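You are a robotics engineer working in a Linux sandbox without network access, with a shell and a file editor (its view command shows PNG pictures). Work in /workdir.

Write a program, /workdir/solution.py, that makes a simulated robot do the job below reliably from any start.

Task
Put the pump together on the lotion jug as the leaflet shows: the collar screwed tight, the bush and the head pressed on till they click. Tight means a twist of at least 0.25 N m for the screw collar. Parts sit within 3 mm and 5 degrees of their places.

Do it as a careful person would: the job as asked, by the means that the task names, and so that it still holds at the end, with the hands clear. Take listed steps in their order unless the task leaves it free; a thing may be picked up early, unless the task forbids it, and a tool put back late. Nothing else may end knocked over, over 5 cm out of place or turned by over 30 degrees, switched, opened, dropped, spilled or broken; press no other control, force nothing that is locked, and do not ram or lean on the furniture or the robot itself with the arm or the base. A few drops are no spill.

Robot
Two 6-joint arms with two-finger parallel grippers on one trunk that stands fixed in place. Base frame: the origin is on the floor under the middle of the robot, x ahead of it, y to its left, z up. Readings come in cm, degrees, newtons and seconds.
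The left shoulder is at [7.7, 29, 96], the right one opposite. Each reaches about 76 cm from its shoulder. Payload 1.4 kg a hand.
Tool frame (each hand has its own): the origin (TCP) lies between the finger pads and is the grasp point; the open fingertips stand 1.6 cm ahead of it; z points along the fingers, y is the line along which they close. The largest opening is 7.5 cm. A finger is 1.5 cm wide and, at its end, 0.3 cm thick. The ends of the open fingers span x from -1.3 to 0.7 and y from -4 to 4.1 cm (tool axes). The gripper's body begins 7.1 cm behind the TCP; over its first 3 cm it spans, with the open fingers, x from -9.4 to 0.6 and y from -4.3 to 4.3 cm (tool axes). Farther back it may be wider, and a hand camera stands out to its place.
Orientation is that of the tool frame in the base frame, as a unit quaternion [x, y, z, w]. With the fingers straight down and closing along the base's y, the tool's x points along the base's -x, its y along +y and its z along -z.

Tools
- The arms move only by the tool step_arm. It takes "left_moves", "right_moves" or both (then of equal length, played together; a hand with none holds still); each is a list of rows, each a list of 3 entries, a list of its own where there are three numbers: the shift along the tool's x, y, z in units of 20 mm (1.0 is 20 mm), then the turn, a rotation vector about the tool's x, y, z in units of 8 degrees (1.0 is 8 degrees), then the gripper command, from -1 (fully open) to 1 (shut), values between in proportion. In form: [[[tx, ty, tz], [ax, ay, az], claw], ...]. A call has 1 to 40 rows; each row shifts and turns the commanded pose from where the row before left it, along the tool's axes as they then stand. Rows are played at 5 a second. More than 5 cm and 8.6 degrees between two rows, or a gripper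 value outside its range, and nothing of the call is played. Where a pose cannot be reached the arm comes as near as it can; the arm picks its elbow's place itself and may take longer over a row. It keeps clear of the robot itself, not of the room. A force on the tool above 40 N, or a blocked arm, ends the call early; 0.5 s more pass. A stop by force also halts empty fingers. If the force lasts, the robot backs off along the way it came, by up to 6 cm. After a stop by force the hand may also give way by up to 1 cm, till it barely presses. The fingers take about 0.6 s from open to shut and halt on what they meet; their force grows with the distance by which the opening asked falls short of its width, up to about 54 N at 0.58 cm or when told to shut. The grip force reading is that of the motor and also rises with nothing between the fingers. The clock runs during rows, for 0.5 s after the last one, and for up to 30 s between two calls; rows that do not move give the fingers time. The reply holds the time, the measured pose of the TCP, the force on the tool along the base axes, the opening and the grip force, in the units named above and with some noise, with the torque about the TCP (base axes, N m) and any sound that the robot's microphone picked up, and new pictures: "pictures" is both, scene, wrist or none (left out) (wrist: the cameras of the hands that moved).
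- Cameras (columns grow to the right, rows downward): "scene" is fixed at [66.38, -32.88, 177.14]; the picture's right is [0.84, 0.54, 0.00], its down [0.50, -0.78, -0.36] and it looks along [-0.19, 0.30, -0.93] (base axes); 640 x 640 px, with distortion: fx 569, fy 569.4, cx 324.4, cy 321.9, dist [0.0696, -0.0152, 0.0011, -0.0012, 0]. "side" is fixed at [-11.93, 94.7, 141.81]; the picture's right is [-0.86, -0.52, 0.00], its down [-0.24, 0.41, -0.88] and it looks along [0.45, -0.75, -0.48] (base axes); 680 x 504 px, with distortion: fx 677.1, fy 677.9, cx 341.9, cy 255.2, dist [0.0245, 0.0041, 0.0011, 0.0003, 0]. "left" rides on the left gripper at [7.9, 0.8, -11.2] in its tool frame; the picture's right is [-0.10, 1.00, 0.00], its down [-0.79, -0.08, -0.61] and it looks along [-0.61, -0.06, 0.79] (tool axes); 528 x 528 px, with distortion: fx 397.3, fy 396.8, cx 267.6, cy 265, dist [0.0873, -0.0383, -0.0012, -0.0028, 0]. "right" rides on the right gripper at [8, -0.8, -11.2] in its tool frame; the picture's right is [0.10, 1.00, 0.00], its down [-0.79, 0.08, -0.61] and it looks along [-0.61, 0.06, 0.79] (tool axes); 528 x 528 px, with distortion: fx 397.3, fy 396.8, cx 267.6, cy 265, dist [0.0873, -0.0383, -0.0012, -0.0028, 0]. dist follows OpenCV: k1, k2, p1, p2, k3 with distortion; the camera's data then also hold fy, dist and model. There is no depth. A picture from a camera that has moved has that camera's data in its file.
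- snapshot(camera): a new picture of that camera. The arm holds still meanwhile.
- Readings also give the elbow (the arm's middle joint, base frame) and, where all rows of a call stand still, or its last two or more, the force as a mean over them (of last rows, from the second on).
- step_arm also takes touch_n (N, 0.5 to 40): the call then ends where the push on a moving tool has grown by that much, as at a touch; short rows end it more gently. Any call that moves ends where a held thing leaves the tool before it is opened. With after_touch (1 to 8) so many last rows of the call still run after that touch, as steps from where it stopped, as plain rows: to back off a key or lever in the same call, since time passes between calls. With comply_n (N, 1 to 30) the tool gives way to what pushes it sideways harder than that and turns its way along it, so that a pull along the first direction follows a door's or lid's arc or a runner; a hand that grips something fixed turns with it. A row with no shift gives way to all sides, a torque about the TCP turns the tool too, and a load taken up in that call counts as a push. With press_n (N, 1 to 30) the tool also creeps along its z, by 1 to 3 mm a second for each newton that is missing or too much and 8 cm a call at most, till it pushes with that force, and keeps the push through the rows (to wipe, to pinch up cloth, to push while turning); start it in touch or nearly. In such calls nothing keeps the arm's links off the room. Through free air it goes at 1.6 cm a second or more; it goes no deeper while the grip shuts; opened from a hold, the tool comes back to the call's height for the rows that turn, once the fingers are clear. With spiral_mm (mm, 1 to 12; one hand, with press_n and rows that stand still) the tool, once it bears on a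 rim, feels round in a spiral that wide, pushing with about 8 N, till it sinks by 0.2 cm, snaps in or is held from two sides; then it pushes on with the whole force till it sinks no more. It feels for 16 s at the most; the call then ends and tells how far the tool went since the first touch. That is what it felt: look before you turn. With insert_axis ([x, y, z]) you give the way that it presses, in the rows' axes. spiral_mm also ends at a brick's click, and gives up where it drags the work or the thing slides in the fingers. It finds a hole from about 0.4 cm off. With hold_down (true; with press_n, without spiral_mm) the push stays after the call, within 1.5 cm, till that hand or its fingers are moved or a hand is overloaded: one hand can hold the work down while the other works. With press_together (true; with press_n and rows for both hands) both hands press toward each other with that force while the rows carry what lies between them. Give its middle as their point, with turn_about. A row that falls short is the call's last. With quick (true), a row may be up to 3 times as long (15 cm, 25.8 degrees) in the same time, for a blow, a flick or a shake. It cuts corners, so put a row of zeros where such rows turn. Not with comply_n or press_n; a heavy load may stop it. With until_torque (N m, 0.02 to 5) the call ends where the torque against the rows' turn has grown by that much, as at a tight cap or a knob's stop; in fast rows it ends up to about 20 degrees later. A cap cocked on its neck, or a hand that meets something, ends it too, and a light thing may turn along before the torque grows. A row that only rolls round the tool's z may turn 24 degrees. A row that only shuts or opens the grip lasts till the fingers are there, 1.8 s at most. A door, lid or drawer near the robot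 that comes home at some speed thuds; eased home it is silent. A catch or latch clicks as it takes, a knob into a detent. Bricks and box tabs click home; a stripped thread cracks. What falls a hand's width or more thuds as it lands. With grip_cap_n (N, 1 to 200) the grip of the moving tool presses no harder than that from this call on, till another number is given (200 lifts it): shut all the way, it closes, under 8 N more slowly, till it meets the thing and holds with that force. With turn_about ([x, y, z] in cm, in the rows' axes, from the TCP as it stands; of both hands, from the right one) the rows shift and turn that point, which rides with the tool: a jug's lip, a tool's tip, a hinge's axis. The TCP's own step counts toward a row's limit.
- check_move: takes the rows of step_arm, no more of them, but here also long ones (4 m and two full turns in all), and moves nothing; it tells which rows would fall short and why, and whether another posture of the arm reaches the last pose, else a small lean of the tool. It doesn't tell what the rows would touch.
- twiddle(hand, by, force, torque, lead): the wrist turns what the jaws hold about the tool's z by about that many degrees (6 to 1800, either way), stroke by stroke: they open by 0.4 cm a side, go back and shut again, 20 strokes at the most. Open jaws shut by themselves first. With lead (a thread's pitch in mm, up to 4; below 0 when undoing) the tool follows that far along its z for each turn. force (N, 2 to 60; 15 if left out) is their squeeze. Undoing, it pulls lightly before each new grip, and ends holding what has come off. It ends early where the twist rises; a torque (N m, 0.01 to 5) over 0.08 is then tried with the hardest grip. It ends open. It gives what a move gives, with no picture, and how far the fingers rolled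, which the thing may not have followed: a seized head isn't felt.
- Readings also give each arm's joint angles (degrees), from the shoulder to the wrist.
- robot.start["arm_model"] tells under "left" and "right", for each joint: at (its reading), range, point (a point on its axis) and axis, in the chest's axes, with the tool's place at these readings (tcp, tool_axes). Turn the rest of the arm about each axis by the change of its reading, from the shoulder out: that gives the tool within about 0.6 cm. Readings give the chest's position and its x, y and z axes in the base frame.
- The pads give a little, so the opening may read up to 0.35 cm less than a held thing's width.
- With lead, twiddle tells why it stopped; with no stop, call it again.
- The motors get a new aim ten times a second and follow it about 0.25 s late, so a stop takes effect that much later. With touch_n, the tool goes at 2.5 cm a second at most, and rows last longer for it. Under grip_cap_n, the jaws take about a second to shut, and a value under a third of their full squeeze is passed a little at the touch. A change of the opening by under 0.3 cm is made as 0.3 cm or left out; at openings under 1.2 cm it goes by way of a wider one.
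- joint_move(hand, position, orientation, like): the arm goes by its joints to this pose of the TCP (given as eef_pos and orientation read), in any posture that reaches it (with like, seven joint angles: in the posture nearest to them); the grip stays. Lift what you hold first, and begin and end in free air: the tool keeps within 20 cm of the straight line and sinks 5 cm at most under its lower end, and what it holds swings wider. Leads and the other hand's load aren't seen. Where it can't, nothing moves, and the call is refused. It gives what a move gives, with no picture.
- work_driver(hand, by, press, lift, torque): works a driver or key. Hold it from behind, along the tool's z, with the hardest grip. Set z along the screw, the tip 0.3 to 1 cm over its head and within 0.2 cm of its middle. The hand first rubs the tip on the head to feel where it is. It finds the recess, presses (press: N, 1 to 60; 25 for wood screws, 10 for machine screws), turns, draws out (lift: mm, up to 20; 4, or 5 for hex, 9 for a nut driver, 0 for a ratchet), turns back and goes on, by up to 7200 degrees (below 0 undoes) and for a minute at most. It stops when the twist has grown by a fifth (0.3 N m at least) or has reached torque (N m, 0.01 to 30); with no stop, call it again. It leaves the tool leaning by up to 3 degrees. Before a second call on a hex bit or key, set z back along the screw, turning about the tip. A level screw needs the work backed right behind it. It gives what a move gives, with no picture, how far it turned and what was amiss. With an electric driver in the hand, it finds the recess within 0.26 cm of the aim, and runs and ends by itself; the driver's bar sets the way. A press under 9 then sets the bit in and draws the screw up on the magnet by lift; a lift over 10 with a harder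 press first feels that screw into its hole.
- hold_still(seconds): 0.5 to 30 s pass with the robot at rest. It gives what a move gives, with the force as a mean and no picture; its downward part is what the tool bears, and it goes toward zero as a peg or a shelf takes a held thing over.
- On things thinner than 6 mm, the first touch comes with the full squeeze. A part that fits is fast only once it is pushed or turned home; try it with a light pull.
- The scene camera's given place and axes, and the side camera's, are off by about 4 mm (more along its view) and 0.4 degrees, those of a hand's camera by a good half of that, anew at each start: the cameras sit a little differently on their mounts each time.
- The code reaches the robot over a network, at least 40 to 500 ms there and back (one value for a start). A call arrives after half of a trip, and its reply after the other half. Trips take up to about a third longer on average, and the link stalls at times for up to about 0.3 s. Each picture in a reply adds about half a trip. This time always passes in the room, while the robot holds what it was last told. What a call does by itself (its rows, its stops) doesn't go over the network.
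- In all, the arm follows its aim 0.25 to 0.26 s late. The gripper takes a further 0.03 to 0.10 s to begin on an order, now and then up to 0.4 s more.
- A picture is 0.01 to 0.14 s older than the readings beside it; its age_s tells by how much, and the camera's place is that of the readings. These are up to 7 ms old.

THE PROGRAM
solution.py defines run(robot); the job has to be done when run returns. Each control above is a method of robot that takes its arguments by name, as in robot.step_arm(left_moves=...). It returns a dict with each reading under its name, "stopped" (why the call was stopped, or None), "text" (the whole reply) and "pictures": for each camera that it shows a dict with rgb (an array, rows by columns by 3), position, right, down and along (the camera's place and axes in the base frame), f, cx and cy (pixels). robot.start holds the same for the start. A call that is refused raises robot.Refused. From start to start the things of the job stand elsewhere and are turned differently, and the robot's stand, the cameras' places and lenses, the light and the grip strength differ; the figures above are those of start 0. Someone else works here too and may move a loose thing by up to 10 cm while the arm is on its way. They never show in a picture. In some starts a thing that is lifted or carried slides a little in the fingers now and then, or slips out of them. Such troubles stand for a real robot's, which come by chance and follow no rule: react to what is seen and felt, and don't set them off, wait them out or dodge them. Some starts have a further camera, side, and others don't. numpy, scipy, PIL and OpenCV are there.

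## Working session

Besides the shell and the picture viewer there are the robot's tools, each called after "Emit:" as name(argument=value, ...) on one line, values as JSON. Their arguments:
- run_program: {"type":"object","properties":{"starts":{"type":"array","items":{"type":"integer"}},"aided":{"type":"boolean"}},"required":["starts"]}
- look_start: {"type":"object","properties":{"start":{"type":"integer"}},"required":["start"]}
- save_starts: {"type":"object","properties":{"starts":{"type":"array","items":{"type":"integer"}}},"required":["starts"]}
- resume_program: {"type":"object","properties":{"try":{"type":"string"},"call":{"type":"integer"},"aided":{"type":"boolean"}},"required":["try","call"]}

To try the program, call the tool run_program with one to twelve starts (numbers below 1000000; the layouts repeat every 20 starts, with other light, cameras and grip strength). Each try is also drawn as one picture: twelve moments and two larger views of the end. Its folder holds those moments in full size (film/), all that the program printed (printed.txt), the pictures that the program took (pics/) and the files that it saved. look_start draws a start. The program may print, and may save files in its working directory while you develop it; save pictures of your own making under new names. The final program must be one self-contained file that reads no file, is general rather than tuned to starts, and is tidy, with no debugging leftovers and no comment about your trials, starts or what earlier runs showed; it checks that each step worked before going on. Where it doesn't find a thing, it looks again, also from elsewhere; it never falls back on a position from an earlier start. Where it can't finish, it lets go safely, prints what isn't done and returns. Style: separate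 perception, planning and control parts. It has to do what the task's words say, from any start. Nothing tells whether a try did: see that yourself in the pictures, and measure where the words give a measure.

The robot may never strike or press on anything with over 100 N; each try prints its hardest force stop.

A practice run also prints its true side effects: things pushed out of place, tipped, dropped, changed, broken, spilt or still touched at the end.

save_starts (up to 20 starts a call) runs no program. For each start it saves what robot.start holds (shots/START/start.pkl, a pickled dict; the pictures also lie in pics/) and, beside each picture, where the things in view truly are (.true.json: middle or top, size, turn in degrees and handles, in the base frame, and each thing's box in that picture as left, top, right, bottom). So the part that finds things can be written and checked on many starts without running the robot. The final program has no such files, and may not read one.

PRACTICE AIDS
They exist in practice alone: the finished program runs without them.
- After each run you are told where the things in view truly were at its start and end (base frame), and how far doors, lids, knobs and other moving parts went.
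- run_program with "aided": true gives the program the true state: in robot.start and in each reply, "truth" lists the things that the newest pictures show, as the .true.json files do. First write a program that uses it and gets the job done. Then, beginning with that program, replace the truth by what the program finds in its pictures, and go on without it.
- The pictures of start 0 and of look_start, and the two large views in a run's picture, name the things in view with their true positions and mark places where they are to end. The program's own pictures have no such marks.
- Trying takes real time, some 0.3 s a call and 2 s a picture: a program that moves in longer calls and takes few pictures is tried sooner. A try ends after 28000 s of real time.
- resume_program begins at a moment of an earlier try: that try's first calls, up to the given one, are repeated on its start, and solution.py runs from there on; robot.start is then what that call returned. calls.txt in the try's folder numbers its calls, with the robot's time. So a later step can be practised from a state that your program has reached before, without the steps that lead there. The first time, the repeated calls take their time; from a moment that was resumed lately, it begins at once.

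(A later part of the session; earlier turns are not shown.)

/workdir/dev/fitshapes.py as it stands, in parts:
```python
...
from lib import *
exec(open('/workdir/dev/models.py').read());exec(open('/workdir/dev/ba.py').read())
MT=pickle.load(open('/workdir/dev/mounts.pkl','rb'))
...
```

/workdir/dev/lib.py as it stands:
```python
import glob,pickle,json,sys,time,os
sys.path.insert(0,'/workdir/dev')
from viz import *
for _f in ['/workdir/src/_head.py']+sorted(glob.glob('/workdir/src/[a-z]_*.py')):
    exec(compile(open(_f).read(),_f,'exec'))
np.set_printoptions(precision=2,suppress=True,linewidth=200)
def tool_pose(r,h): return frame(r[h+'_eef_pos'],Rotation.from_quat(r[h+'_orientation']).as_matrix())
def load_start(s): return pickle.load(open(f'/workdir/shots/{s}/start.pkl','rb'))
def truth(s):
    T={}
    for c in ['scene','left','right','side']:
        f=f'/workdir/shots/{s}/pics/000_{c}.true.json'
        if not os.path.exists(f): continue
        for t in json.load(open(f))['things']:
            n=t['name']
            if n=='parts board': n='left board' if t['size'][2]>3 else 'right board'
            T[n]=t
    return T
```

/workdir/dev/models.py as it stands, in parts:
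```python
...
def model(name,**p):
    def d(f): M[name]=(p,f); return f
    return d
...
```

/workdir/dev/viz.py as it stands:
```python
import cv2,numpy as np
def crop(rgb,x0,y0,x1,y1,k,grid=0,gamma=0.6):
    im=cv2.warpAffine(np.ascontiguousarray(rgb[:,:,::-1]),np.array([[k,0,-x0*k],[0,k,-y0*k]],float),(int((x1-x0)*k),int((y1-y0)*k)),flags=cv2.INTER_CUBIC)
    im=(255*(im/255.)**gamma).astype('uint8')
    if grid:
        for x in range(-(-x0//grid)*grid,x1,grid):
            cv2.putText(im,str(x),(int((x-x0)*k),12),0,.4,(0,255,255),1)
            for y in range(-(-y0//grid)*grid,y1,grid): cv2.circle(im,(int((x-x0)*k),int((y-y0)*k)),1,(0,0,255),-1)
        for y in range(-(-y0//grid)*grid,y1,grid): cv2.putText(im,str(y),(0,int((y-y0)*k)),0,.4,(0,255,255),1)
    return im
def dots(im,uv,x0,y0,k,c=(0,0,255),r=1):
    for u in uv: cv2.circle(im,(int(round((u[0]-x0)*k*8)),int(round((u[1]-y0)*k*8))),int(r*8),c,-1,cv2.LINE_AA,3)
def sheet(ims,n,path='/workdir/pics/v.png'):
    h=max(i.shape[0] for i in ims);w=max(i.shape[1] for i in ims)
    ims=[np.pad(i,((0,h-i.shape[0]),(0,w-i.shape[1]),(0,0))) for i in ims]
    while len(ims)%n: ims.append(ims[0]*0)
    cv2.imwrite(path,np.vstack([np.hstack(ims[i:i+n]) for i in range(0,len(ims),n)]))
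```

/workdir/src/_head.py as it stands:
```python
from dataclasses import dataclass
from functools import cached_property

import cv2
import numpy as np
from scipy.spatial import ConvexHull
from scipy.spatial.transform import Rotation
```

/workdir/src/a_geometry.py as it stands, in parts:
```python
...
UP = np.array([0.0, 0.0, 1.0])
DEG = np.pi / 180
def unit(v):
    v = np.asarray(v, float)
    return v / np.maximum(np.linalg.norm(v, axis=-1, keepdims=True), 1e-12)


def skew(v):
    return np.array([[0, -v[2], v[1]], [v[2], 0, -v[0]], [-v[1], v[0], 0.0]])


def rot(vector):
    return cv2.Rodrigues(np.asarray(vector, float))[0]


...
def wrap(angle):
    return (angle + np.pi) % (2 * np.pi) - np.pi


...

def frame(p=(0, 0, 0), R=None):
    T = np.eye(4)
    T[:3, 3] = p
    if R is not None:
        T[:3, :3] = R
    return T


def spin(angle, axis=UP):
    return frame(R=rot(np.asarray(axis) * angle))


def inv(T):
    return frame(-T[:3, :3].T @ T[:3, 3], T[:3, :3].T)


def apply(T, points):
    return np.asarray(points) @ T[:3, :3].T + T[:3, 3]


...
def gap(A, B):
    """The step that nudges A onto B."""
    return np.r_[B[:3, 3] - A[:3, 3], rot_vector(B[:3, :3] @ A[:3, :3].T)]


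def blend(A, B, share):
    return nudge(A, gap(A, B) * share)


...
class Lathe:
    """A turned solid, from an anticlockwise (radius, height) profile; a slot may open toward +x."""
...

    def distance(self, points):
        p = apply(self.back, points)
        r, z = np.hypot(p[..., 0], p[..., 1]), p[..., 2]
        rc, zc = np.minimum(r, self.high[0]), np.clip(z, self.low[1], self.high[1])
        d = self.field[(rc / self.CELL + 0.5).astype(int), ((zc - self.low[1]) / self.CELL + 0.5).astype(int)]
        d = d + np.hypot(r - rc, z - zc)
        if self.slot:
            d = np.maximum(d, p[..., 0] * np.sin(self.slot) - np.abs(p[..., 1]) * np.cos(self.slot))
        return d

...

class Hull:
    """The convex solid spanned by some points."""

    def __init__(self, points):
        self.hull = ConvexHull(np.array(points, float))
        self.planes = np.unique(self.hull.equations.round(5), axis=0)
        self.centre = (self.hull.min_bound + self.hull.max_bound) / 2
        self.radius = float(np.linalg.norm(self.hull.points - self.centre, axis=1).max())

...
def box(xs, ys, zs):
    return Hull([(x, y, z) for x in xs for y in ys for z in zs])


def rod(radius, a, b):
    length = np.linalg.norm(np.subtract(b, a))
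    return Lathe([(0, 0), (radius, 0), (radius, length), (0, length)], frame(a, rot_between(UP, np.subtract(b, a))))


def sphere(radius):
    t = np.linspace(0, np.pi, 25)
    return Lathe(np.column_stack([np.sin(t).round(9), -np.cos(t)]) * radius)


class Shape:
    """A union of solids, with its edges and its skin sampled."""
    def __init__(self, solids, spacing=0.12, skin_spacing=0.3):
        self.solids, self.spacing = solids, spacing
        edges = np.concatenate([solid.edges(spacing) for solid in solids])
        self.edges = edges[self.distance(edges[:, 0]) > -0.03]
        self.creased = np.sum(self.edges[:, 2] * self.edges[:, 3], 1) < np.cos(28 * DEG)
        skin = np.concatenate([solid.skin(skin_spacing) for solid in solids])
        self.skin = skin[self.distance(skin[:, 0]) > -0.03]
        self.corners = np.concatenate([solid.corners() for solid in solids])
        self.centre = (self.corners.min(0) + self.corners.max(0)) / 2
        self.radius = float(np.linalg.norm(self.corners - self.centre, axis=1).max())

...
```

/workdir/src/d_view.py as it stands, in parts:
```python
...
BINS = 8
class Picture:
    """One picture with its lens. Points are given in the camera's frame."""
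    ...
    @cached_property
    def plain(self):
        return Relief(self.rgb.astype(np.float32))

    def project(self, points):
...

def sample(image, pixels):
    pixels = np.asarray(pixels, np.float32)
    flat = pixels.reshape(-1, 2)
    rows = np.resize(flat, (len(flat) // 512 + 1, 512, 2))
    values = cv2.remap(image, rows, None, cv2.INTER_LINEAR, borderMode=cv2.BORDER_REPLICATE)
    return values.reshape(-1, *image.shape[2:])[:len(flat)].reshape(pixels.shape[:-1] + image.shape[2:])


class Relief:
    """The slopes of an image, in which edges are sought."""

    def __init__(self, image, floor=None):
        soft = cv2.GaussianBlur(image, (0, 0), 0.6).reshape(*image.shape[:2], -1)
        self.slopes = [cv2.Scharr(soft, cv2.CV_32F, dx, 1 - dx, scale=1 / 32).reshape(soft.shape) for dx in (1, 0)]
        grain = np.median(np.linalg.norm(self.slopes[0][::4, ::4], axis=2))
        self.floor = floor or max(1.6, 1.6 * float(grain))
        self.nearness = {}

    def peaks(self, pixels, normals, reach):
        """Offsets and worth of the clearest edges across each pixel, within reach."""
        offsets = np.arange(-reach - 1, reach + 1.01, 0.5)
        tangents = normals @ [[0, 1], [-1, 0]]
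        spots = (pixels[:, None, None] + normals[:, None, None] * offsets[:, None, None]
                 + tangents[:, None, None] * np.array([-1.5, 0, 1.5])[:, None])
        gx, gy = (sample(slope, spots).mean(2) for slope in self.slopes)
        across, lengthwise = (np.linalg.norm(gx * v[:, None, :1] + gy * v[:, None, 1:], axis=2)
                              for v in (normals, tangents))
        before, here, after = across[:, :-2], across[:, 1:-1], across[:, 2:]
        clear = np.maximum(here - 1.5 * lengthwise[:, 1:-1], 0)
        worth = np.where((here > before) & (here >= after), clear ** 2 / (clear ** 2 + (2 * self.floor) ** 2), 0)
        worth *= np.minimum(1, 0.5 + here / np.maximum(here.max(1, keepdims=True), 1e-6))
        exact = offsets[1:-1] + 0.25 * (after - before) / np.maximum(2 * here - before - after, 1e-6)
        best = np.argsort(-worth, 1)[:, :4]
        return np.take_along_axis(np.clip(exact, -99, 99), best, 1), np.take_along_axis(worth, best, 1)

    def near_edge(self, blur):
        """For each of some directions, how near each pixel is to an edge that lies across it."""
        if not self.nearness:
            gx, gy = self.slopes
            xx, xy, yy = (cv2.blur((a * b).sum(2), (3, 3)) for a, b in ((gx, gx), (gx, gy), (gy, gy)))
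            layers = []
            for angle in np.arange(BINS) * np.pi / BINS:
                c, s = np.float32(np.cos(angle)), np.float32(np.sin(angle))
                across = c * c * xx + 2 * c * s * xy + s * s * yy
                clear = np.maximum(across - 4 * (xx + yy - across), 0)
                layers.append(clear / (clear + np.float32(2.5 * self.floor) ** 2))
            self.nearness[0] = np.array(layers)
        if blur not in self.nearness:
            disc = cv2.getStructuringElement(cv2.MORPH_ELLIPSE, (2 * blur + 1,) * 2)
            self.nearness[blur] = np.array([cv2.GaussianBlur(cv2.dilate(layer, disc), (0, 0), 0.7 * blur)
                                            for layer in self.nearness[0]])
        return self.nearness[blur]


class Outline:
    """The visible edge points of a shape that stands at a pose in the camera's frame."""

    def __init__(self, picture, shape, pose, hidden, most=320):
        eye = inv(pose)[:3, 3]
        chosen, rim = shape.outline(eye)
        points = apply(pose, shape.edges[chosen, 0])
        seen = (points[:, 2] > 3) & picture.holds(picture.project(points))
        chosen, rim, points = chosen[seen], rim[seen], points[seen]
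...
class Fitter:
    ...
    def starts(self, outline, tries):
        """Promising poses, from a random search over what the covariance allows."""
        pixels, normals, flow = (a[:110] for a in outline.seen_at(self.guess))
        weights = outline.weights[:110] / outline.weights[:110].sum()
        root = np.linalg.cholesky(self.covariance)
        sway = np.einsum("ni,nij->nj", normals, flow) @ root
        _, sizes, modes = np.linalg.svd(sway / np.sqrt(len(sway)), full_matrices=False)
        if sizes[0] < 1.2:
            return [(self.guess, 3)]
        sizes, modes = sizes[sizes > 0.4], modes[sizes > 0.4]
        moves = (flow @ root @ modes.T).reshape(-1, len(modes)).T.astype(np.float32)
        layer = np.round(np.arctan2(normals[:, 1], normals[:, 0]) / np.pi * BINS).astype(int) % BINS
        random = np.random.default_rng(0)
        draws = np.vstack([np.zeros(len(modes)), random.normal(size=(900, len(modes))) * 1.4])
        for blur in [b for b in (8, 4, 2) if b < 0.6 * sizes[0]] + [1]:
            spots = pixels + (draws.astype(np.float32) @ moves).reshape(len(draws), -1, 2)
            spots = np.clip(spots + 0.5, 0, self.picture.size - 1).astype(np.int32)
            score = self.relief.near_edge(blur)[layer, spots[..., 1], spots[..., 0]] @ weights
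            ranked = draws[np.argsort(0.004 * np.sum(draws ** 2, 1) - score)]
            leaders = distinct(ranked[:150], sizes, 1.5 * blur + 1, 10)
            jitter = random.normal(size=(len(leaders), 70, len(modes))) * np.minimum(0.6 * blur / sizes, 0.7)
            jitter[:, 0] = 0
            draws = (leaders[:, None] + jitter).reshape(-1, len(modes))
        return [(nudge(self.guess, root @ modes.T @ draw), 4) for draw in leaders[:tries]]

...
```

View /workdir/pics/v.png

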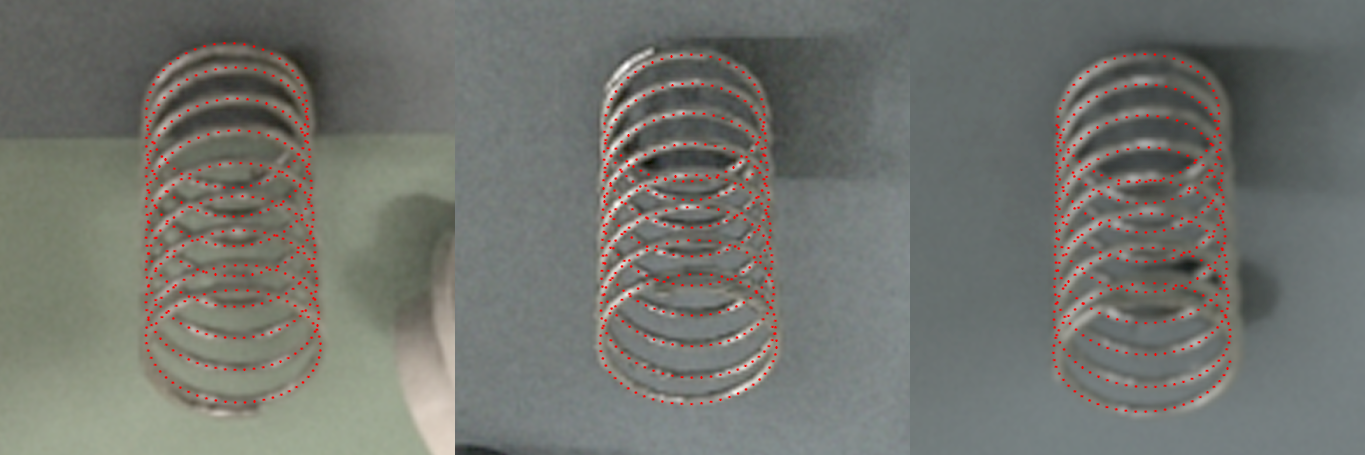

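```bash
cd /workdir; export OMP_NUM_THREADS=1; cp -r src src_v0; python3 - <<'E'
s=open('src/a_geometry.py').read()
s=s.replace('''def frame(p=(0, 0, 0), R=None):''','''def turn_onto(axis, a, b):
    """The angle about an axis that brings a nearest to b."""
    flat = np.sum(a * b, -1) - np.sum(a * axis, -1) * np.sum(b * axis, -1)
    return np.arctan2(np.sum(np.cross(a, b) * axis, -1), flat)


def turns(axis, angles):
    """A stack of rotations about one axis."""
    cross, angles = skew(axis), np.asarray(angles)[..., None, None]
    return np.eye(3) + np.sin(angles) * cross + (1 - np.cos(angles)) * (cross @ cross)


def frame(p=(0, 0, 0), R=None):''')
s=s.replace('''def blend(A, B, share):''','''def carry(origin, point):
    """The matrix that turns a step about one origin into the same step about another point."""
    matrix = np.eye(6)
    matrix[:3, 3:] = -skew(np.subtract(point, origin))
    return matrix


def both(T):
    """The matrix that takes a step from T's axes to its parent's."""
    matrix = np.zeros((6, 6))
    matrix[:3, :3] = matrix[3:, 3:] = T[:3, :3]
    return matrix


def spread(shift, turn_degrees):
    """A covariance of steps, from standard deviations for all axes or for each."""
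    return np.diag(np.r_[np.broadcast_to(shift, 3), np.broadcast_to(turn_degrees, 3) * DEG] ** 2)


def raised(T, height):
    return frame(T[:3, 3] + UP * height, T[:3, :3])


def blend(A, B, share):''')
s=s.replace('''class Hull:''','''class Coil(Lathe):
    """A spring: a cylinder to the touch, a thin wire to the eye."""

    def __init__(self, radius, length, wire, coils, end_coils):
        r, z = radius + wire / 2, (length + wire) / 2
        super().__init__([(0, -z), (r, -z), (r, z), (0, z)])
        t = np.linspace(0, coils, 640)
        height = np.interp(t, [0, end_coils, coils - end_coils, coils], np.array([-1, -0.975, 0.975, 1]) * length / 2)
        self.wire = np.column_stack([radius * np.cos(2 * np.pi * t), radius * np.sin(2 * np.pi * t), height])

    def blocks(self, points, eye):
        return np.zeros(len(points), bool)

    def edges(self, spacing):
        outward = unit(self.wire * [1, 1, 0])
        return np.stack([self.wire, unit(np.gradient(self.wire, axis=0)), outward, -outward], 1)


class Hull:''')
s=s.replace('''        edges = np.concatenate([solid.edges(spacing) for solid in solids])
        self.edges = edges[self.distance(edges[:, 0]) > -0.03]
        self.creased = np.sum(self.edges[:, 2] * self.edges[:, 3], 1) < np.cos(28 * DEG)
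        skin = np.concatenate([solid.skin(skin_spacing) for solid in solids])
        self.skin = skin[self.distance(skin[:, 0]) > -0.03]
''','''        self.edges = np.concatenate([self._outside(solid, solid.edges(spacing)) for solid in solids])
        self.creased = np.sum(self.edges[:, 2] * self.edges[:, 3], 1) < np.cos(28 * DEG)
        self.skin = np.concatenate([self._outside(solid, solid.skin(skin_spacing)) for solid in solids])
''')
s=s.replace('''    def distance(self, points):
        return np.min([solid''','''    def _outside(self, owner, rows):
        for solid in self.solids:
            if solid is not owner:
                rows = rows[solid.distance(rows[:, 0]) > -0.03]
        return rows

    def distance(self, points):
        return np.min([solid''')
open('src/a_geometry.py','w').write(s)

s=open('src/d_view.py').read()
a=s.index('class Relief:');b=s.index('class Outline:')
s=s[:a]+'''class Relief:
    """For each pixel, how strongly and in which direction a line passes: xx, xy and yy of a tensor."""

    def __init__(self, tensor):
        self.tensor = np.dstack(tensor).astype(np.float32)
        self.floor = max(1.6, 1.6 * float(np.sqrt(np.median(self.tensor[::4, ::4, 0]))))
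        self.nearness = {}

    @classmethod
    def of_edges(cls, rgb):
        soft = cv2.GaussianBlur(rgb.astype(np.float32), (0, 0), 0.6)
        gx, gy = (cv2.Scharr(soft, cv2.CV_32F, dx, 1 - dx, scale=1 / 32) for dx in (1, 0))
        return cls([np.einsum("ijk,ijk->ij", a, b) for a, b in ((gx, gx), (gx, gy), (gy, gy))])

    @classmethod
    def of_wires(cls, rgb):
        soft = cv2.GaussianBlur(np.sqrt(rgb[..., 0].astype(np.float32)), (0, 0), 0.9)
        xx, xy, yy = (cv2.Sobel(soft, cv2.CV_32F, dx, 2 - dx, scale=-12) for dx in (2, 1, 0))
        split = np.hypot(xx - yy, 2 * xy) + 1e-6
        power = np.maximum(xx + yy + split, 0) ** 2 / 8
        return cls([power * (1 + (xx - yy) / split), power * 2 * xy / split, power * (1 - (xx - yy) / split)])

    def peaks(self, pixels, normals, reach):
        """Offsets and worth of the clearest lines across each pixel, within reach."""
        offsets = np.arange(-reach - 1, reach + 1.01, 0.5)
        spots = (pixels[:, None, None] + normals[:, None, None] * offsets[:, None, None]
                 + (normals @ [[0, 1], [-1, 0]])[:, None, None] * np.array([-1.5, 0, 1.5])[:, None])
        xx, xy, yy = sample(self.tensor, spots, cv2.INTER_CUBIC).mean(2).transpose(2, 0, 1)
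        c, s = normals[:, :1], normals[:, 1:]
        power = c * c * xx + 2 * c * s * xy + s * s * yy
        across, lengthwise = np.sqrt(np.maximum(power, 0)), np.sqrt(np.maximum(xx + yy - power, 0))
        before, here, after = across[:, :-2], across[:, 1:-1], across[:, 2:]
        clear = np.maximum(here - 1.3 * lengthwise[:, 1:-1], 0)
        worth = np.where((here > before) & (here >= after), clear ** 2 / (clear ** 2 + (2 * self.floor) ** 2), 0)
        worth *= np.minimum(1, 0.5 + here / np.maximum(here.max(1, keepdims=True), 1e-6))
        exact = offsets[1:-1] + 0.25 * (after - before) / np.maximum(2 * here - before - after, 1e-6)
        best = np.argsort(-worth, 1)[:, :4]
        return np.take_along_axis(np.clip(exact, -99, 99), best, 1), np.take_along_axis(worth, best, 1)

    def near_line(self, blur):
        """For each of some directions, how near (0 to 255) each pixel is to a line that lies across it."""
        if not self.nearness:
            xx, xy, yy = cv2.split(cv2.blur(self.tensor, (3, 3)))
            self.nearness[0] = []
            for angle in np.arange(BINS) * np.pi / BINS:
                c, s = np.float32(np.cos(angle)), np.float32(np.sin(angle))
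                across = c * c * xx + 2 * c * s * xy + s * s * yy
                clear = np.maximum(across - 4 * (xx + yy - across), 0)
                self.nearness[0].append((255 * clear / (clear + np.float32(2.5 * self.floor) ** 2)).astype(np.uint8))
        if blur not in self.nearness:
            disc = cv2.getStructuringElement(cv2.MORPH_ELLIPSE, (2 * blur - 1,) * 2)
            self.nearness[blur] = np.array([cv2.GaussianBlur(cv2.dilate(layer, disc), (0, 0), 0.7 * blur)
                                            for layer in self.nearness[0]])
        return self.nearness[blur]


'''+s[b:]
s=s.replace('''    def plain(self):
        return Relief(self.rgb.astype(np.float32))
''','''    def edges(self):
        return Relief.of_edges(self.rgb)

    @cached_property
    def wires(self):
        return Relief.of_wires(self.rgb)
''')
s=s.replace("def sample(image, pixels):","def sample(image, pixels, method=cv2.INTER_LINEAR):").replace("None, cv2.INTER_LINEAR, borderMode","None, method, borderMode")
s=s.replace("self.relief.near_edge(blur)[layer, spots[..., 1], spots[..., 0]] @ weights","self.relief.near_line(blur)[layer, spots[..., 1], spots[..., 0]] @ weights / 255")
open('src/d_view.py','w').write(s)
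for f in ('dev/ba.py','dev/fitshapes.py','dev/fitfinger.py'):
    s=open(f).read().replace('.plain','.edges').replace("'plain'","'edges'");open(f,'w').write(s)
E
cat > src/b_parts.py <<'E'
# ======================================================================================
# Geometry: the pump's parts, the things around them, and the hand
# ======================================================================================

TABLE = 74.0
BOARD_THICKNESS = 0.8
NECK_HEIGHT = 12.6


def tube(inner, outer, height, x=0.0, y=0.0):
    return Lathe([(inner, 0), (outer, 0), (outer, height), (inner, height)], frame([x, y, 0]))


def rounded_square(half, corner, z):
    t = np.linspace(0, np.pi / 2, 7)
    arc = half - corner + corner * np.column_stack([np.cos(t), np.sin(t)])
    return [(sx * x, sy * y, z) for x, y in arc for sx in (1, -1) for sy in (1, -1)]


def board(*fixtures):
    return Shape([box((-12.75, 12.75), (-12.75, 12.75), (-BOARD_THICKNESS, 0)), *fixtures], 0.2, 1.0)


FURNITURE = {
    "holder": Shape([box((-7.48, 7.48), (-7.48, 7.48), (0, 3))], 0.2, 1.0),
    "left board": board(tube(0.53, 1.05, 3.4, 6, -6), tube(1.4, 1.88, 0.47, 6, 5), tube(0, 0.79, 1.1, -4, 8),
                        tube(0.39, 0.7, 0.6, -8, 1), box((-9.2, -4.8), (-8.56, -8.04), (0, 0.8)),
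                        box((-9.2, -4.8), (-5.96, -5.44), (0, 0.8))),
    "right board": board(tube(0, 0.84, 1.1, 7, -5.5), tube(0.32, 0.64, 0.6, -8, -0.5)),
    "jug": Shape([Lathe([(1.73, -2.5), (2.13, -2.5), (2.13, -2.29), (2.6, -2.29), (2.6, -1.93), (2.13, -1.93),
                         (2.13, 0), (1.73, 0)]),
                  Hull(rounded_square(5.18, 2.25, -11.5) + rounded_square(5.18, 2.25, -4.0)
                       + rounded_square(5.06, 2.25, -3.1) + rounded_square(2.8, 2.7, -2.4))], 0.12, 0.6),
}


@dataclass(frozen=True)
class Part:
    """A part in its own frame: z is up once it is fitted, and x is its front, if it has one."""
    shape: Shape
    seat: float                 # height of its origin above the jug's rim, once fitted
    grips: tuple                # heights at which the pads may take it
    width: float                # its width there
    form: str = "round"         # "round", "ball", or "keyed" where its front has to face the label
    reversible: bool = False    # either end may be up
    squeeze: float = 30.0       # N


PARTS = {
    "gasket": Part(Shape([Lathe([(1.69, -0.15), (2.2, -0.15), (2.2, 0.15), (1.69, 0.15)])], 0.08, 0.2),
                   seat=0.15, grips=(0.0,), width=4.4, reversible=True, squeeze=6.0),
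    "barrel": Part(Shape([Lathe([(0, -6.05), (0.39, -6.05), (0.5, -5.94), (0.5, -2.12), (1.6, -1.14), (1.6, 4.75),
                                 (2.2, 4.75), (2.2, 5.05), (1.6, 5.05), (1.6, 6.05), (1.45, 6.05), (1.35, 5.95),
                                 (1.35, -0.9), (0, -2.0)])]),
                   seat=-4.45, grips=(3.2, 2.2), width=3.2),
    "steel ball": Part(Shape([sphere(0.7)], 0.06, 0.15), seat=-5.4, grips=(0.0,), width=1.4, form="ball",
                       squeeze=12.0),
    "spring": Part(Shape([Coil(1.16, 4.34, 0.16, 9, 0.75)]), seat=-3.2, grips=(1.3,), width=2.5,
                   reversible=True, squeeze=12.0),
    "piston": Part(Shape([Lathe([(0, -3.5), (1.1, -3.5), (1.3, -3.3), (1.3, -2.37), (1.19, -2.25), (0.9, -2.25),
                                 (0.9, 3.5), (0.65, 3.5), (0.65, 1.5), (0, 1.5)])]),
                   seat=2.5, grips=(1.8, 0.6), width=1.8),
    "bush": Part(Shape([Lathe([(0.95, -0.9), (1.22, -0.9), (1.3, -0.82), (1.3, -0.07), (1.59, -0.07), (1.59, 0.82),
                               (1.51, 0.9), (0.95, 0.9)])], 0.08, 0.2),
                 seat=1.67, grips=(0.42,), width=3.2),
    "collar": Part(Shape([Lathe([(2.3, -1.15), (2.7, -1.15), (2.7, 1.03), (2.58, 1.15), (1.65, 1.15), (1.65, 0.9),
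                                 (2.3, 0.9)])]),
                   seat=-0.25, grips=(0.1,), width=5.4),
    "blue ball": Part(Shape([sphere(0.6)], 0.06, 0.15), seat=4.5, grips=(0.0,), width=1.2, form="ball",
                      squeeze=12.0),
    "clip": Part(Shape([Lathe([(0.955, -0.98), (1.28, -0.98), (1.28, 0.98), (0.955, 0.98)], slot=0.8),
                        box((-2.37, -1.1), (-0.125, 0.125), (-0.98, 0.98))], 0.08, 0.2),
                 seat=3.55, grips=(0.2,), width=2.56, form="keyed", reversible=True),
    "head": Part(Shape([Lathe([(0.93, -1.4), (1.25, -1.4), (1.25, 0.3), (1.88, 0.3), (1.88, 1.19), (1.2, 1.37),
                               (0, 1.45), (0, 0.1), (0.93, 0.1)]),
                        rod(0.42, (1.5, 0, 0.81), (4.56, 0, 0.68)), rod(0.42, (4.46, 0, 0.78), (5.2, 0, -0.29))]),
                 seat=5.95, grips=(0.75,), width=3.76, form="keyed"),
}
SHAPES = {**FURNITURE, **{name: part.shape for name, part in PARTS.items()}}


def finger(side):
    """One finger in the tool's frame, with its pad in the plane y = 0."""
    tip = [(0.67, 0, 1.46), (0.67, 0.27, 1.46), (-0.41, 0, 1.46), (-0.41, 0.27, 1.46), (-1.55, 0.01, 0.3)]
    middle = [(0.67, 0.03, -1), (0.57, 0.77, -1), (-2.5, 0.03, -1), (-1.9, 0.6, -1)]
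    root = [(0.67, 0.33, -6.1), (0.7, 2.32, -5.1), (0.7, 2.32, -6.1), (-6.8, 0.33, -6.1), (-4.5, 2.2, -6.1)]
    return Shape([Hull(np.array(points) * [1, side, 1]) for points in (tip + middle, middle + root)], 0.1, 0.35)


SIDES = (1, -1)
FINGERS = [finger(side) for side in SIDES]
PALM = Shape([box((-9.5, 0.75), (-5.6, 5.6), (-10.0, -6.6)), box((-9.5, -3.5), (-5.6, 5.6), (-6.7, -4.8)),
              rod(3.6, (-4.4, 0, -10), (-4.4, 0, -23))], 1.0, 1.5)
CAMERA_BODY = Shape([box((-1.6, 1.6), (-1.6, 1.6), (-3.4, -0.1))], 1.0, 1.0)
WIDEST = 7.5
E
cat > src/c_kinematics.py <<'E'
# ======================================================================================
# Geometry: the arms
# ======================================================================================

HANDS = ("left", "right")
JOINTS = [0, 1, 3, 4, 5, 6]
ACROSS = np.array([0.0, 1.0, 0.0])


def other(hand):
    return HANDS[hand == "left"]


def tool_pose(reply, hand):
    return frame(reply[hand + "_eef_pos"], Rotation.from_quat(reply[hand + "_orientation"]).as_matrix())


def joint_angles(reply, hand):
    return np.array(reply[hand + "_joint angles"], float)[JOINTS] * DEG


def pointing(azimuth, lean):
    """The tool's frame with the fingers down, swung toward the azimuth by the lean."""
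    return spin(azimuth) @ spin(-lean, ACROSS) @ np.diag([-1.0, 1, -1, 1])


class Chain:
    """An arm's kinematics as its motors know them: a yaw, three pitches, a sway and a roll."""

    def __init__(self, model, chest):
        self.zero = np.array(model["at"])[JOINTS] * DEG
        self.limits = np.array(model["range"])[JOINTS].T * DEG
        self.points = apply(chest, np.array(model["point"])[JOINTS])
        self.axes = unit(np.array(model["axis"])[JOINTS]) @ chest[:3, :3].T
        self.tool = chest @ frame(model["tcp"], Rotation.from_matrix(np.array(model["tool_axes"]).T).as_matrix())
        self.base = self.points[0]
        self.cross = np.array([skew(axis) for axis in self.axes])
        self.cross2 = self.cross @ self.cross
        self.plane = frame(self.base, rot(UP * turn_onto(UP, ACROSS, self.axes[1])))
        reach = np.linalg.lstsq(self.axes[4:].T * [1, -1], self.points[5] - self.points[4], rcond=None)[0]
        self.wrist = self.points[4] + reach[0] * self.axes[4]

    def links(self, q):
        """The tool's pose, and a point on and the direction of each joint's axis."""
        angle = (q - self.zero)[:, None, None]
        steps = np.tile(np.eye(4), (6, 1, 1))
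        steps[:, :3, :3] += np.sin(angle) * self.cross + (1 - np.cos(angle)) * self.cross2
        steps[:, :3, 3] = self.points - np.einsum("nij,nj->ni", steps[:, :3, :3], self.points)
        for i in range(1, 6):
            steps[i] = steps[i - 1] @ steps[i]
        rotations = steps[:, :3, :3]
        return (steps[5] @ self.tool, np.einsum("nij,nj->ni", rotations, self.points) + steps[:, :3, 3],
                np.einsum("nij,nj->ni", rotations, self.axes))

    def pose(self, q):
        return self.links(q)[0]

    def jacobian(self, q):
        pose, points, axes = self.links(q)
        return np.hstack([np.cross(axes, pose[:3, 3] - points), axes]).T

    def solve(self, poses):
        """Joint angles for one pose or a stack of them, and the angle left to the nearest limit."""
        moved = inv(self.plane) @ poses @ inv(self.tool)
        wrist = moved[..., :3, :3] @ self.wrist + moved[..., :3, 3]
        yaw = np.arctan2(wrist[..., 1], wrist[..., 0])
        turned = turns(UP, -yaw) @ moved[..., :3, :3] @ self.plane[:3, :3]
        sway_axis, roll_axis = self.axes[4:] @ self.plane[:3, :3]
        aim = turned @ roll_axis
        sway = np.arcsin(np.clip(aim[..., 1], -1, 1)) - np.arcsin(roll_axis[1])
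        sway = sway * np.sign(np.cross(sway_axis, roll_axis)[1])
        pitch = turn_onto(ACROSS, turns(sway_axis, sway) @ roll_axis, aim)
        rest = turns(sway_axis, -sway) @ turns(ACROSS, -pitch) @ turned
        roll = turn_onto(roll_axis, sway_axis, rest @ sway_axis)

        spots = apply(inv(self.plane), [*self.points[1:4], self.wrist]) @ [1, 0, -1j]
        upper, fore, last = np.diff(spots)
        span = np.hypot(wrist[..., 0], wrist[..., 1]) - 1j * wrist[..., 2] - spots[0] - last * np.exp(1j * pitch)
        cosine = (np.abs(span) ** 2 - abs(upper) ** 2 - abs(fore) ** 2) / (2 * abs(upper * fore))
        bend = np.arccos(np.clip(cosine, -1, 1))
        elbow = bend - np.angle(fore / upper)
        shoulder = np.angle(span / (upper + fore * np.exp(1j * elbow)))
        q = wrap(self.zero + np.stack([yaw, shoulder, elbow, pitch - shoulder - elbow, sway, roll], -1))
        room = np.minimum(q - self.limits[0], self.limits[1] - q).min(-1)
        return q, np.minimum(room, np.where(cosine < 1, bend, 1 - cosine) - 12 * DEG)
E
cat > dev/t3.py <<'E'
import sys;sys.path.insert(0,'/workdir/dev')
t0=__import__('time').time()
from lib import *
print('load',time.time()-t0)
rng=np.random.default_rng(0)
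for s in(0,5,8):
  st=load_start(s)
  for h in HANDS:
    ch=Chain(st['arm_model'][h],frame(st['chest position'],np.array(st['chest axes']).T))
    Q=(np.array([0,40,80,30,90,0])+rng.uniform(-1,1,(300,6))*[60,40,55,50,60,110])*DEG
    P=np.array([ch.pose(q) for q in Q]);q,room=ch.solve(P)
    E=np.array([gap(ch.pose(a),p) for a,p in zip(q,P)]);ok=room>0
    print(ok.mean(),np.abs(E[ok]).max(0)*[1,1,1,57,57,57],np.abs(q-Q)[ok].max(0)/DEG,np.abs(ch.solve(P[0])[0]-q[0]).max())
print({n:(len(s.edges),len(s.skin)) for n,s in SHAPES.items()},len(FINGERS[0].skin),len(PALM.skin),len(CAMERA_BODY.skin))
E
python3 dev/t3.py
```

```text
load 0.5284922122955322
0.9933333333333333 [ 85.09 131.35   0.01   0.     0.   176.66] [177.58   0.05   0.09   0.04   0.03   0.03] 0.0
0.9933333333333333 [0.01 0.01 0.01 0.   0.   0.  ] [0.01 0.05 0.1  0.05 0.01 0.01] 0.0
1.0 [ 36.16 110.14   0.01   0.     0.   127.77] [128.43   0.06   0.11   0.05   0.01   0.01] 0.0
0.9933333333333333 [0. 0. 0. 0. 0. 0.] [0.02 0.02 0.04 0.02 0.01 0.02] 8.881784197001252e-16
1.0 [ 92.84 121.9    0.     0.     0.   178.71] [192.75   0.02   0.03   0.02   0.01   0.01] 0.0
0.99 [0.01 0.01 0.01 0.   0.   0.  ] [0.02 0.03 0.07 0.04 0.02 0.02] 4.440892098500626e-16
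{'holder': (660, 629), 'left board': (4096, 1503), 'right board': (1728, 1404), 'jug': (6491, 1683), 'gasket': (996, 488), 'barrel': (9352, 2030), 'steel ball': (3425, 446), 'spring': (640, 494), 'piston': (4066, 688), 'bush': (2931, 919), 'collar': (2653, 1093), 'blue ball': (2107, 386), 'clip': (2714, 764), 'head': (4463, 716)} 783 363 64
```

```bash
cd /workdir; export OMP_NUM_THREADS=1; python3 - <<'E'
s=open('src/c_kinematics.py').read()
s=s.replace("""        q = wrap(self.zero + np.stack([yaw, shoulder, elbow, pitch - shoulder - elbow, sway, roll], -1))
""","""        changes = [yaw * self.axes[0, 2], shoulder, elbow, pitch - shoulder - elbow, sway, roll]
        q = wrap(self.zero + np.stack(changes, -1))
""")
open('src/c_kinematics.py','w').write(s)
E
python3 dev/t3.py | head -3; python3 - <<'E'
import sys;sys.path.insert(0,'/workdir/dev')
from lib import *
for s in (0,3,7):
  st=load_start(s)
  for h in HANDS:
    m=inv(tool_pose(st,h))@Picture(st['pictures'][h]).told_pose;print(m[:3].round(3).tolist())
st=load_start(0);print(list(st), list(st['pictures']['left']))
for s in range(20):
    st=load_start(s);print(s,st['chest position'],st['left_eef_pos'],st['right_eef_pos'],st['pictures']['scene']['position'],st['pictures']['scene']['rgb'].shape[:2],st['pictures']['left']['rgb'].shape[:2],round(st['pictures']['left']['f']))
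E
```

```text
load 0.5149562358856201
0.9933333333333333 [0.01 0.01 0.01 0.   0.   0.  ] [0.03 0.05 0.09 0.04 0.03 0.03] 0.0
0.9933333333333333 [0.01 0.01 0.01 0.   0.   0.  ] [0.01 0.05 0.1  0.05 0.01 0.01] 0.0
[[-0.098, -0.787, -0.609, 8.056], [0.995, -0.077, -0.06, 0.79], [-0.0, -0.612, 0.791, -11.292]]
[[0.097, -0.788, -0.608, 8.0], [0.995, 0.076, 0.06, -0.802], [-0.001, -0.611, 0.792, -11.181]]
[[-0.097, -0.787, -0.609, 8.033], [0.995, -0.078, -0.059, 0.801], [-0.001, -0.612, 0.791, -11.284]]
[[0.098, -0.786, -0.61, 7.989], [0.995, 0.077, 0.06, -0.813], [-0.001, -0.613, 0.79, -11.182]]
[[-0.097, -0.787, -0.609, 7.957], [0.995, -0.076, -0.06, 0.837], [0.001, -0.612, 0.791, -11.264]]
[[0.097, -0.786, -0.61, 7.991], [0.995, 0.077, 0.059, -0.747], [0.001, -0.613, 0.79, -11.198]]
['stopped', 'text', 'time', 'left_eef_pos', 'left_orientation', 'left_force', 'left_ft_torque', 'left_grip_width', 'left_grasp_force', 'left_joint angles', 'left_elbow', 'right_eef_pos', 'right_orientation', 'right_force', 'right_ft_torque', 'right_grip_width', 'right_grasp_force', 'right_joint angles', 'right_elbow', 'chest position', 'chest axes', 'pictures', 'arm_model'] ['position', 'right', 'down', 'along', 'f', 'cx', 'cy', 'fy', 'dist', 'model', 'age_s', 'rgb']
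0 [0.01, -0.01, 96.0] [30.51, 14.0, 100.73] [26.79, -44.58, 100.65] [ 66.38 -32.88 177.14] (640, 640) (528, 528) 397
1 [-0.01, 0.01, 95.99] [26.82, 44.83, 100.48] [25.24, -47.41, 100.73] [ 28.03  14.96 188.93] (640, 640) (528, 528) 397
2 [-0.02, 0.01, 96.0] [23.58, 48.89, 100.63] [26.27, -8.17, 100.71] [ 46.63 -11.78 185.06] (640, 640) (528, 528) 397
3 [-0.0, -0.0, 95.99] [24.27, 47.69, 103.31] [27.43, -44.01, 100.79] [ 14.86 -24.01 184.07] (640, 640) (528, 528) 397
4 [0.0, -0.01, 95.99] [24.46, 47.98, 100.64] [27.38, -44.04, 100.6] [ 21.62 -21.43 184.79] (640, 640) (528, 528) 397
5 [0.01, -0.01, 96.0] [32.6, 27.51, 100.75] [28.86, -41.43, 100.43] [  3.07  -9.75 181.34] (640, 640) (528, 528) 397
6 [0.0, 0.0, 96.0] [25.59, 9.88, 100.76] [26.95, -44.78, 100.66] [ 22.68   9.3  180.41] (640, 640) (528, 528) 397
7 [-0.01, -0.01, 96.0] [24.97, 46.86, 100.48] [26.73, -44.9, 100.54] [  6.91 -12.75 184.32] (640, 640) (528, 528) 397
8 [-0.0, -0.01, 95.99] [24.78, 47.32, 100.67] [30.46, -14.03, 100.75] [ 30.16  -9.49 188.9 ] (640, 640) (528, 528) 397
9 [-0.01, -0.01, 96.0] [25.35, 46.75, 100.58] [26.46, -45.29, 100.6] [ 10.07   9.04 182.63] (640, 640) (528, 528) 397
10 [-0.0, -0.0, 95.99] [28.71, 41.78, 100.69] [29.28, -16.09, 100.76] [  2.97 -43.89 216.25] (640, 640) (528, 528) 397
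11 [-0.02, 0.01, 96.01] [26.63, 45.1, 100.68] [25.49, -47.2, 100.76] [ 27.7    4.76 188.9 ] (640, 640) (528, 528) 397
12 [0.0, -0.0, 96.0] [26.63, 45.38, 100.68] [29.01, -16.6, 100.76] [ 29.15 -21.9  185.74] (640, 640) (528, 528) 397
13 [-0.01, 0.01, 96.01] [31.07, 24.66, 103.23] [27.28, -1.65, 100.81] [ 59.64  14.02 182.67] (640, 640) (528, 528) 397
14 [0.01, -0.0, 95.99] [25.73, 9.79, 100.59] [25.94, -8.8, 100.79] [ 58.29 -22.32 180.53] (640, 640) (528, 528) 397
15 [0.01, -0.01, 95.99] [26.44, 45.11, 100.75] [28.97, -16.6, 100.79] [ 26.45  18.19 188.62] (640, 640) (528, 528) 397
16 [0.01, 0.01, 96.0] [28.65, 17.24, 100.74] [25.73, -9.46, 100.78] [ 59.4   18.97 180.91] (640, 640) (528, 528) 397
17 [-0.0, 0.0, 96.0] [29.89, 15.37, 100.74] [27.87, -43.06, 100.66] [ 41.03  23.   187.13] (640, 640) (528, 528) 397
18 [-0.02, -0.0, 95.99] [28.16, 42.88, 100.55] [29.91, -14.89, 100.78] [ 40.66   2.17 194.12] (640, 640) (528, 528) 397
19 [-0.0, 0.0, 96.0] [27.92, 43.48, 100.52] [23.7, -48.24, 103.09] [ 34.54  -2.4  192.31] (640, 640) (528, 528) 397
```

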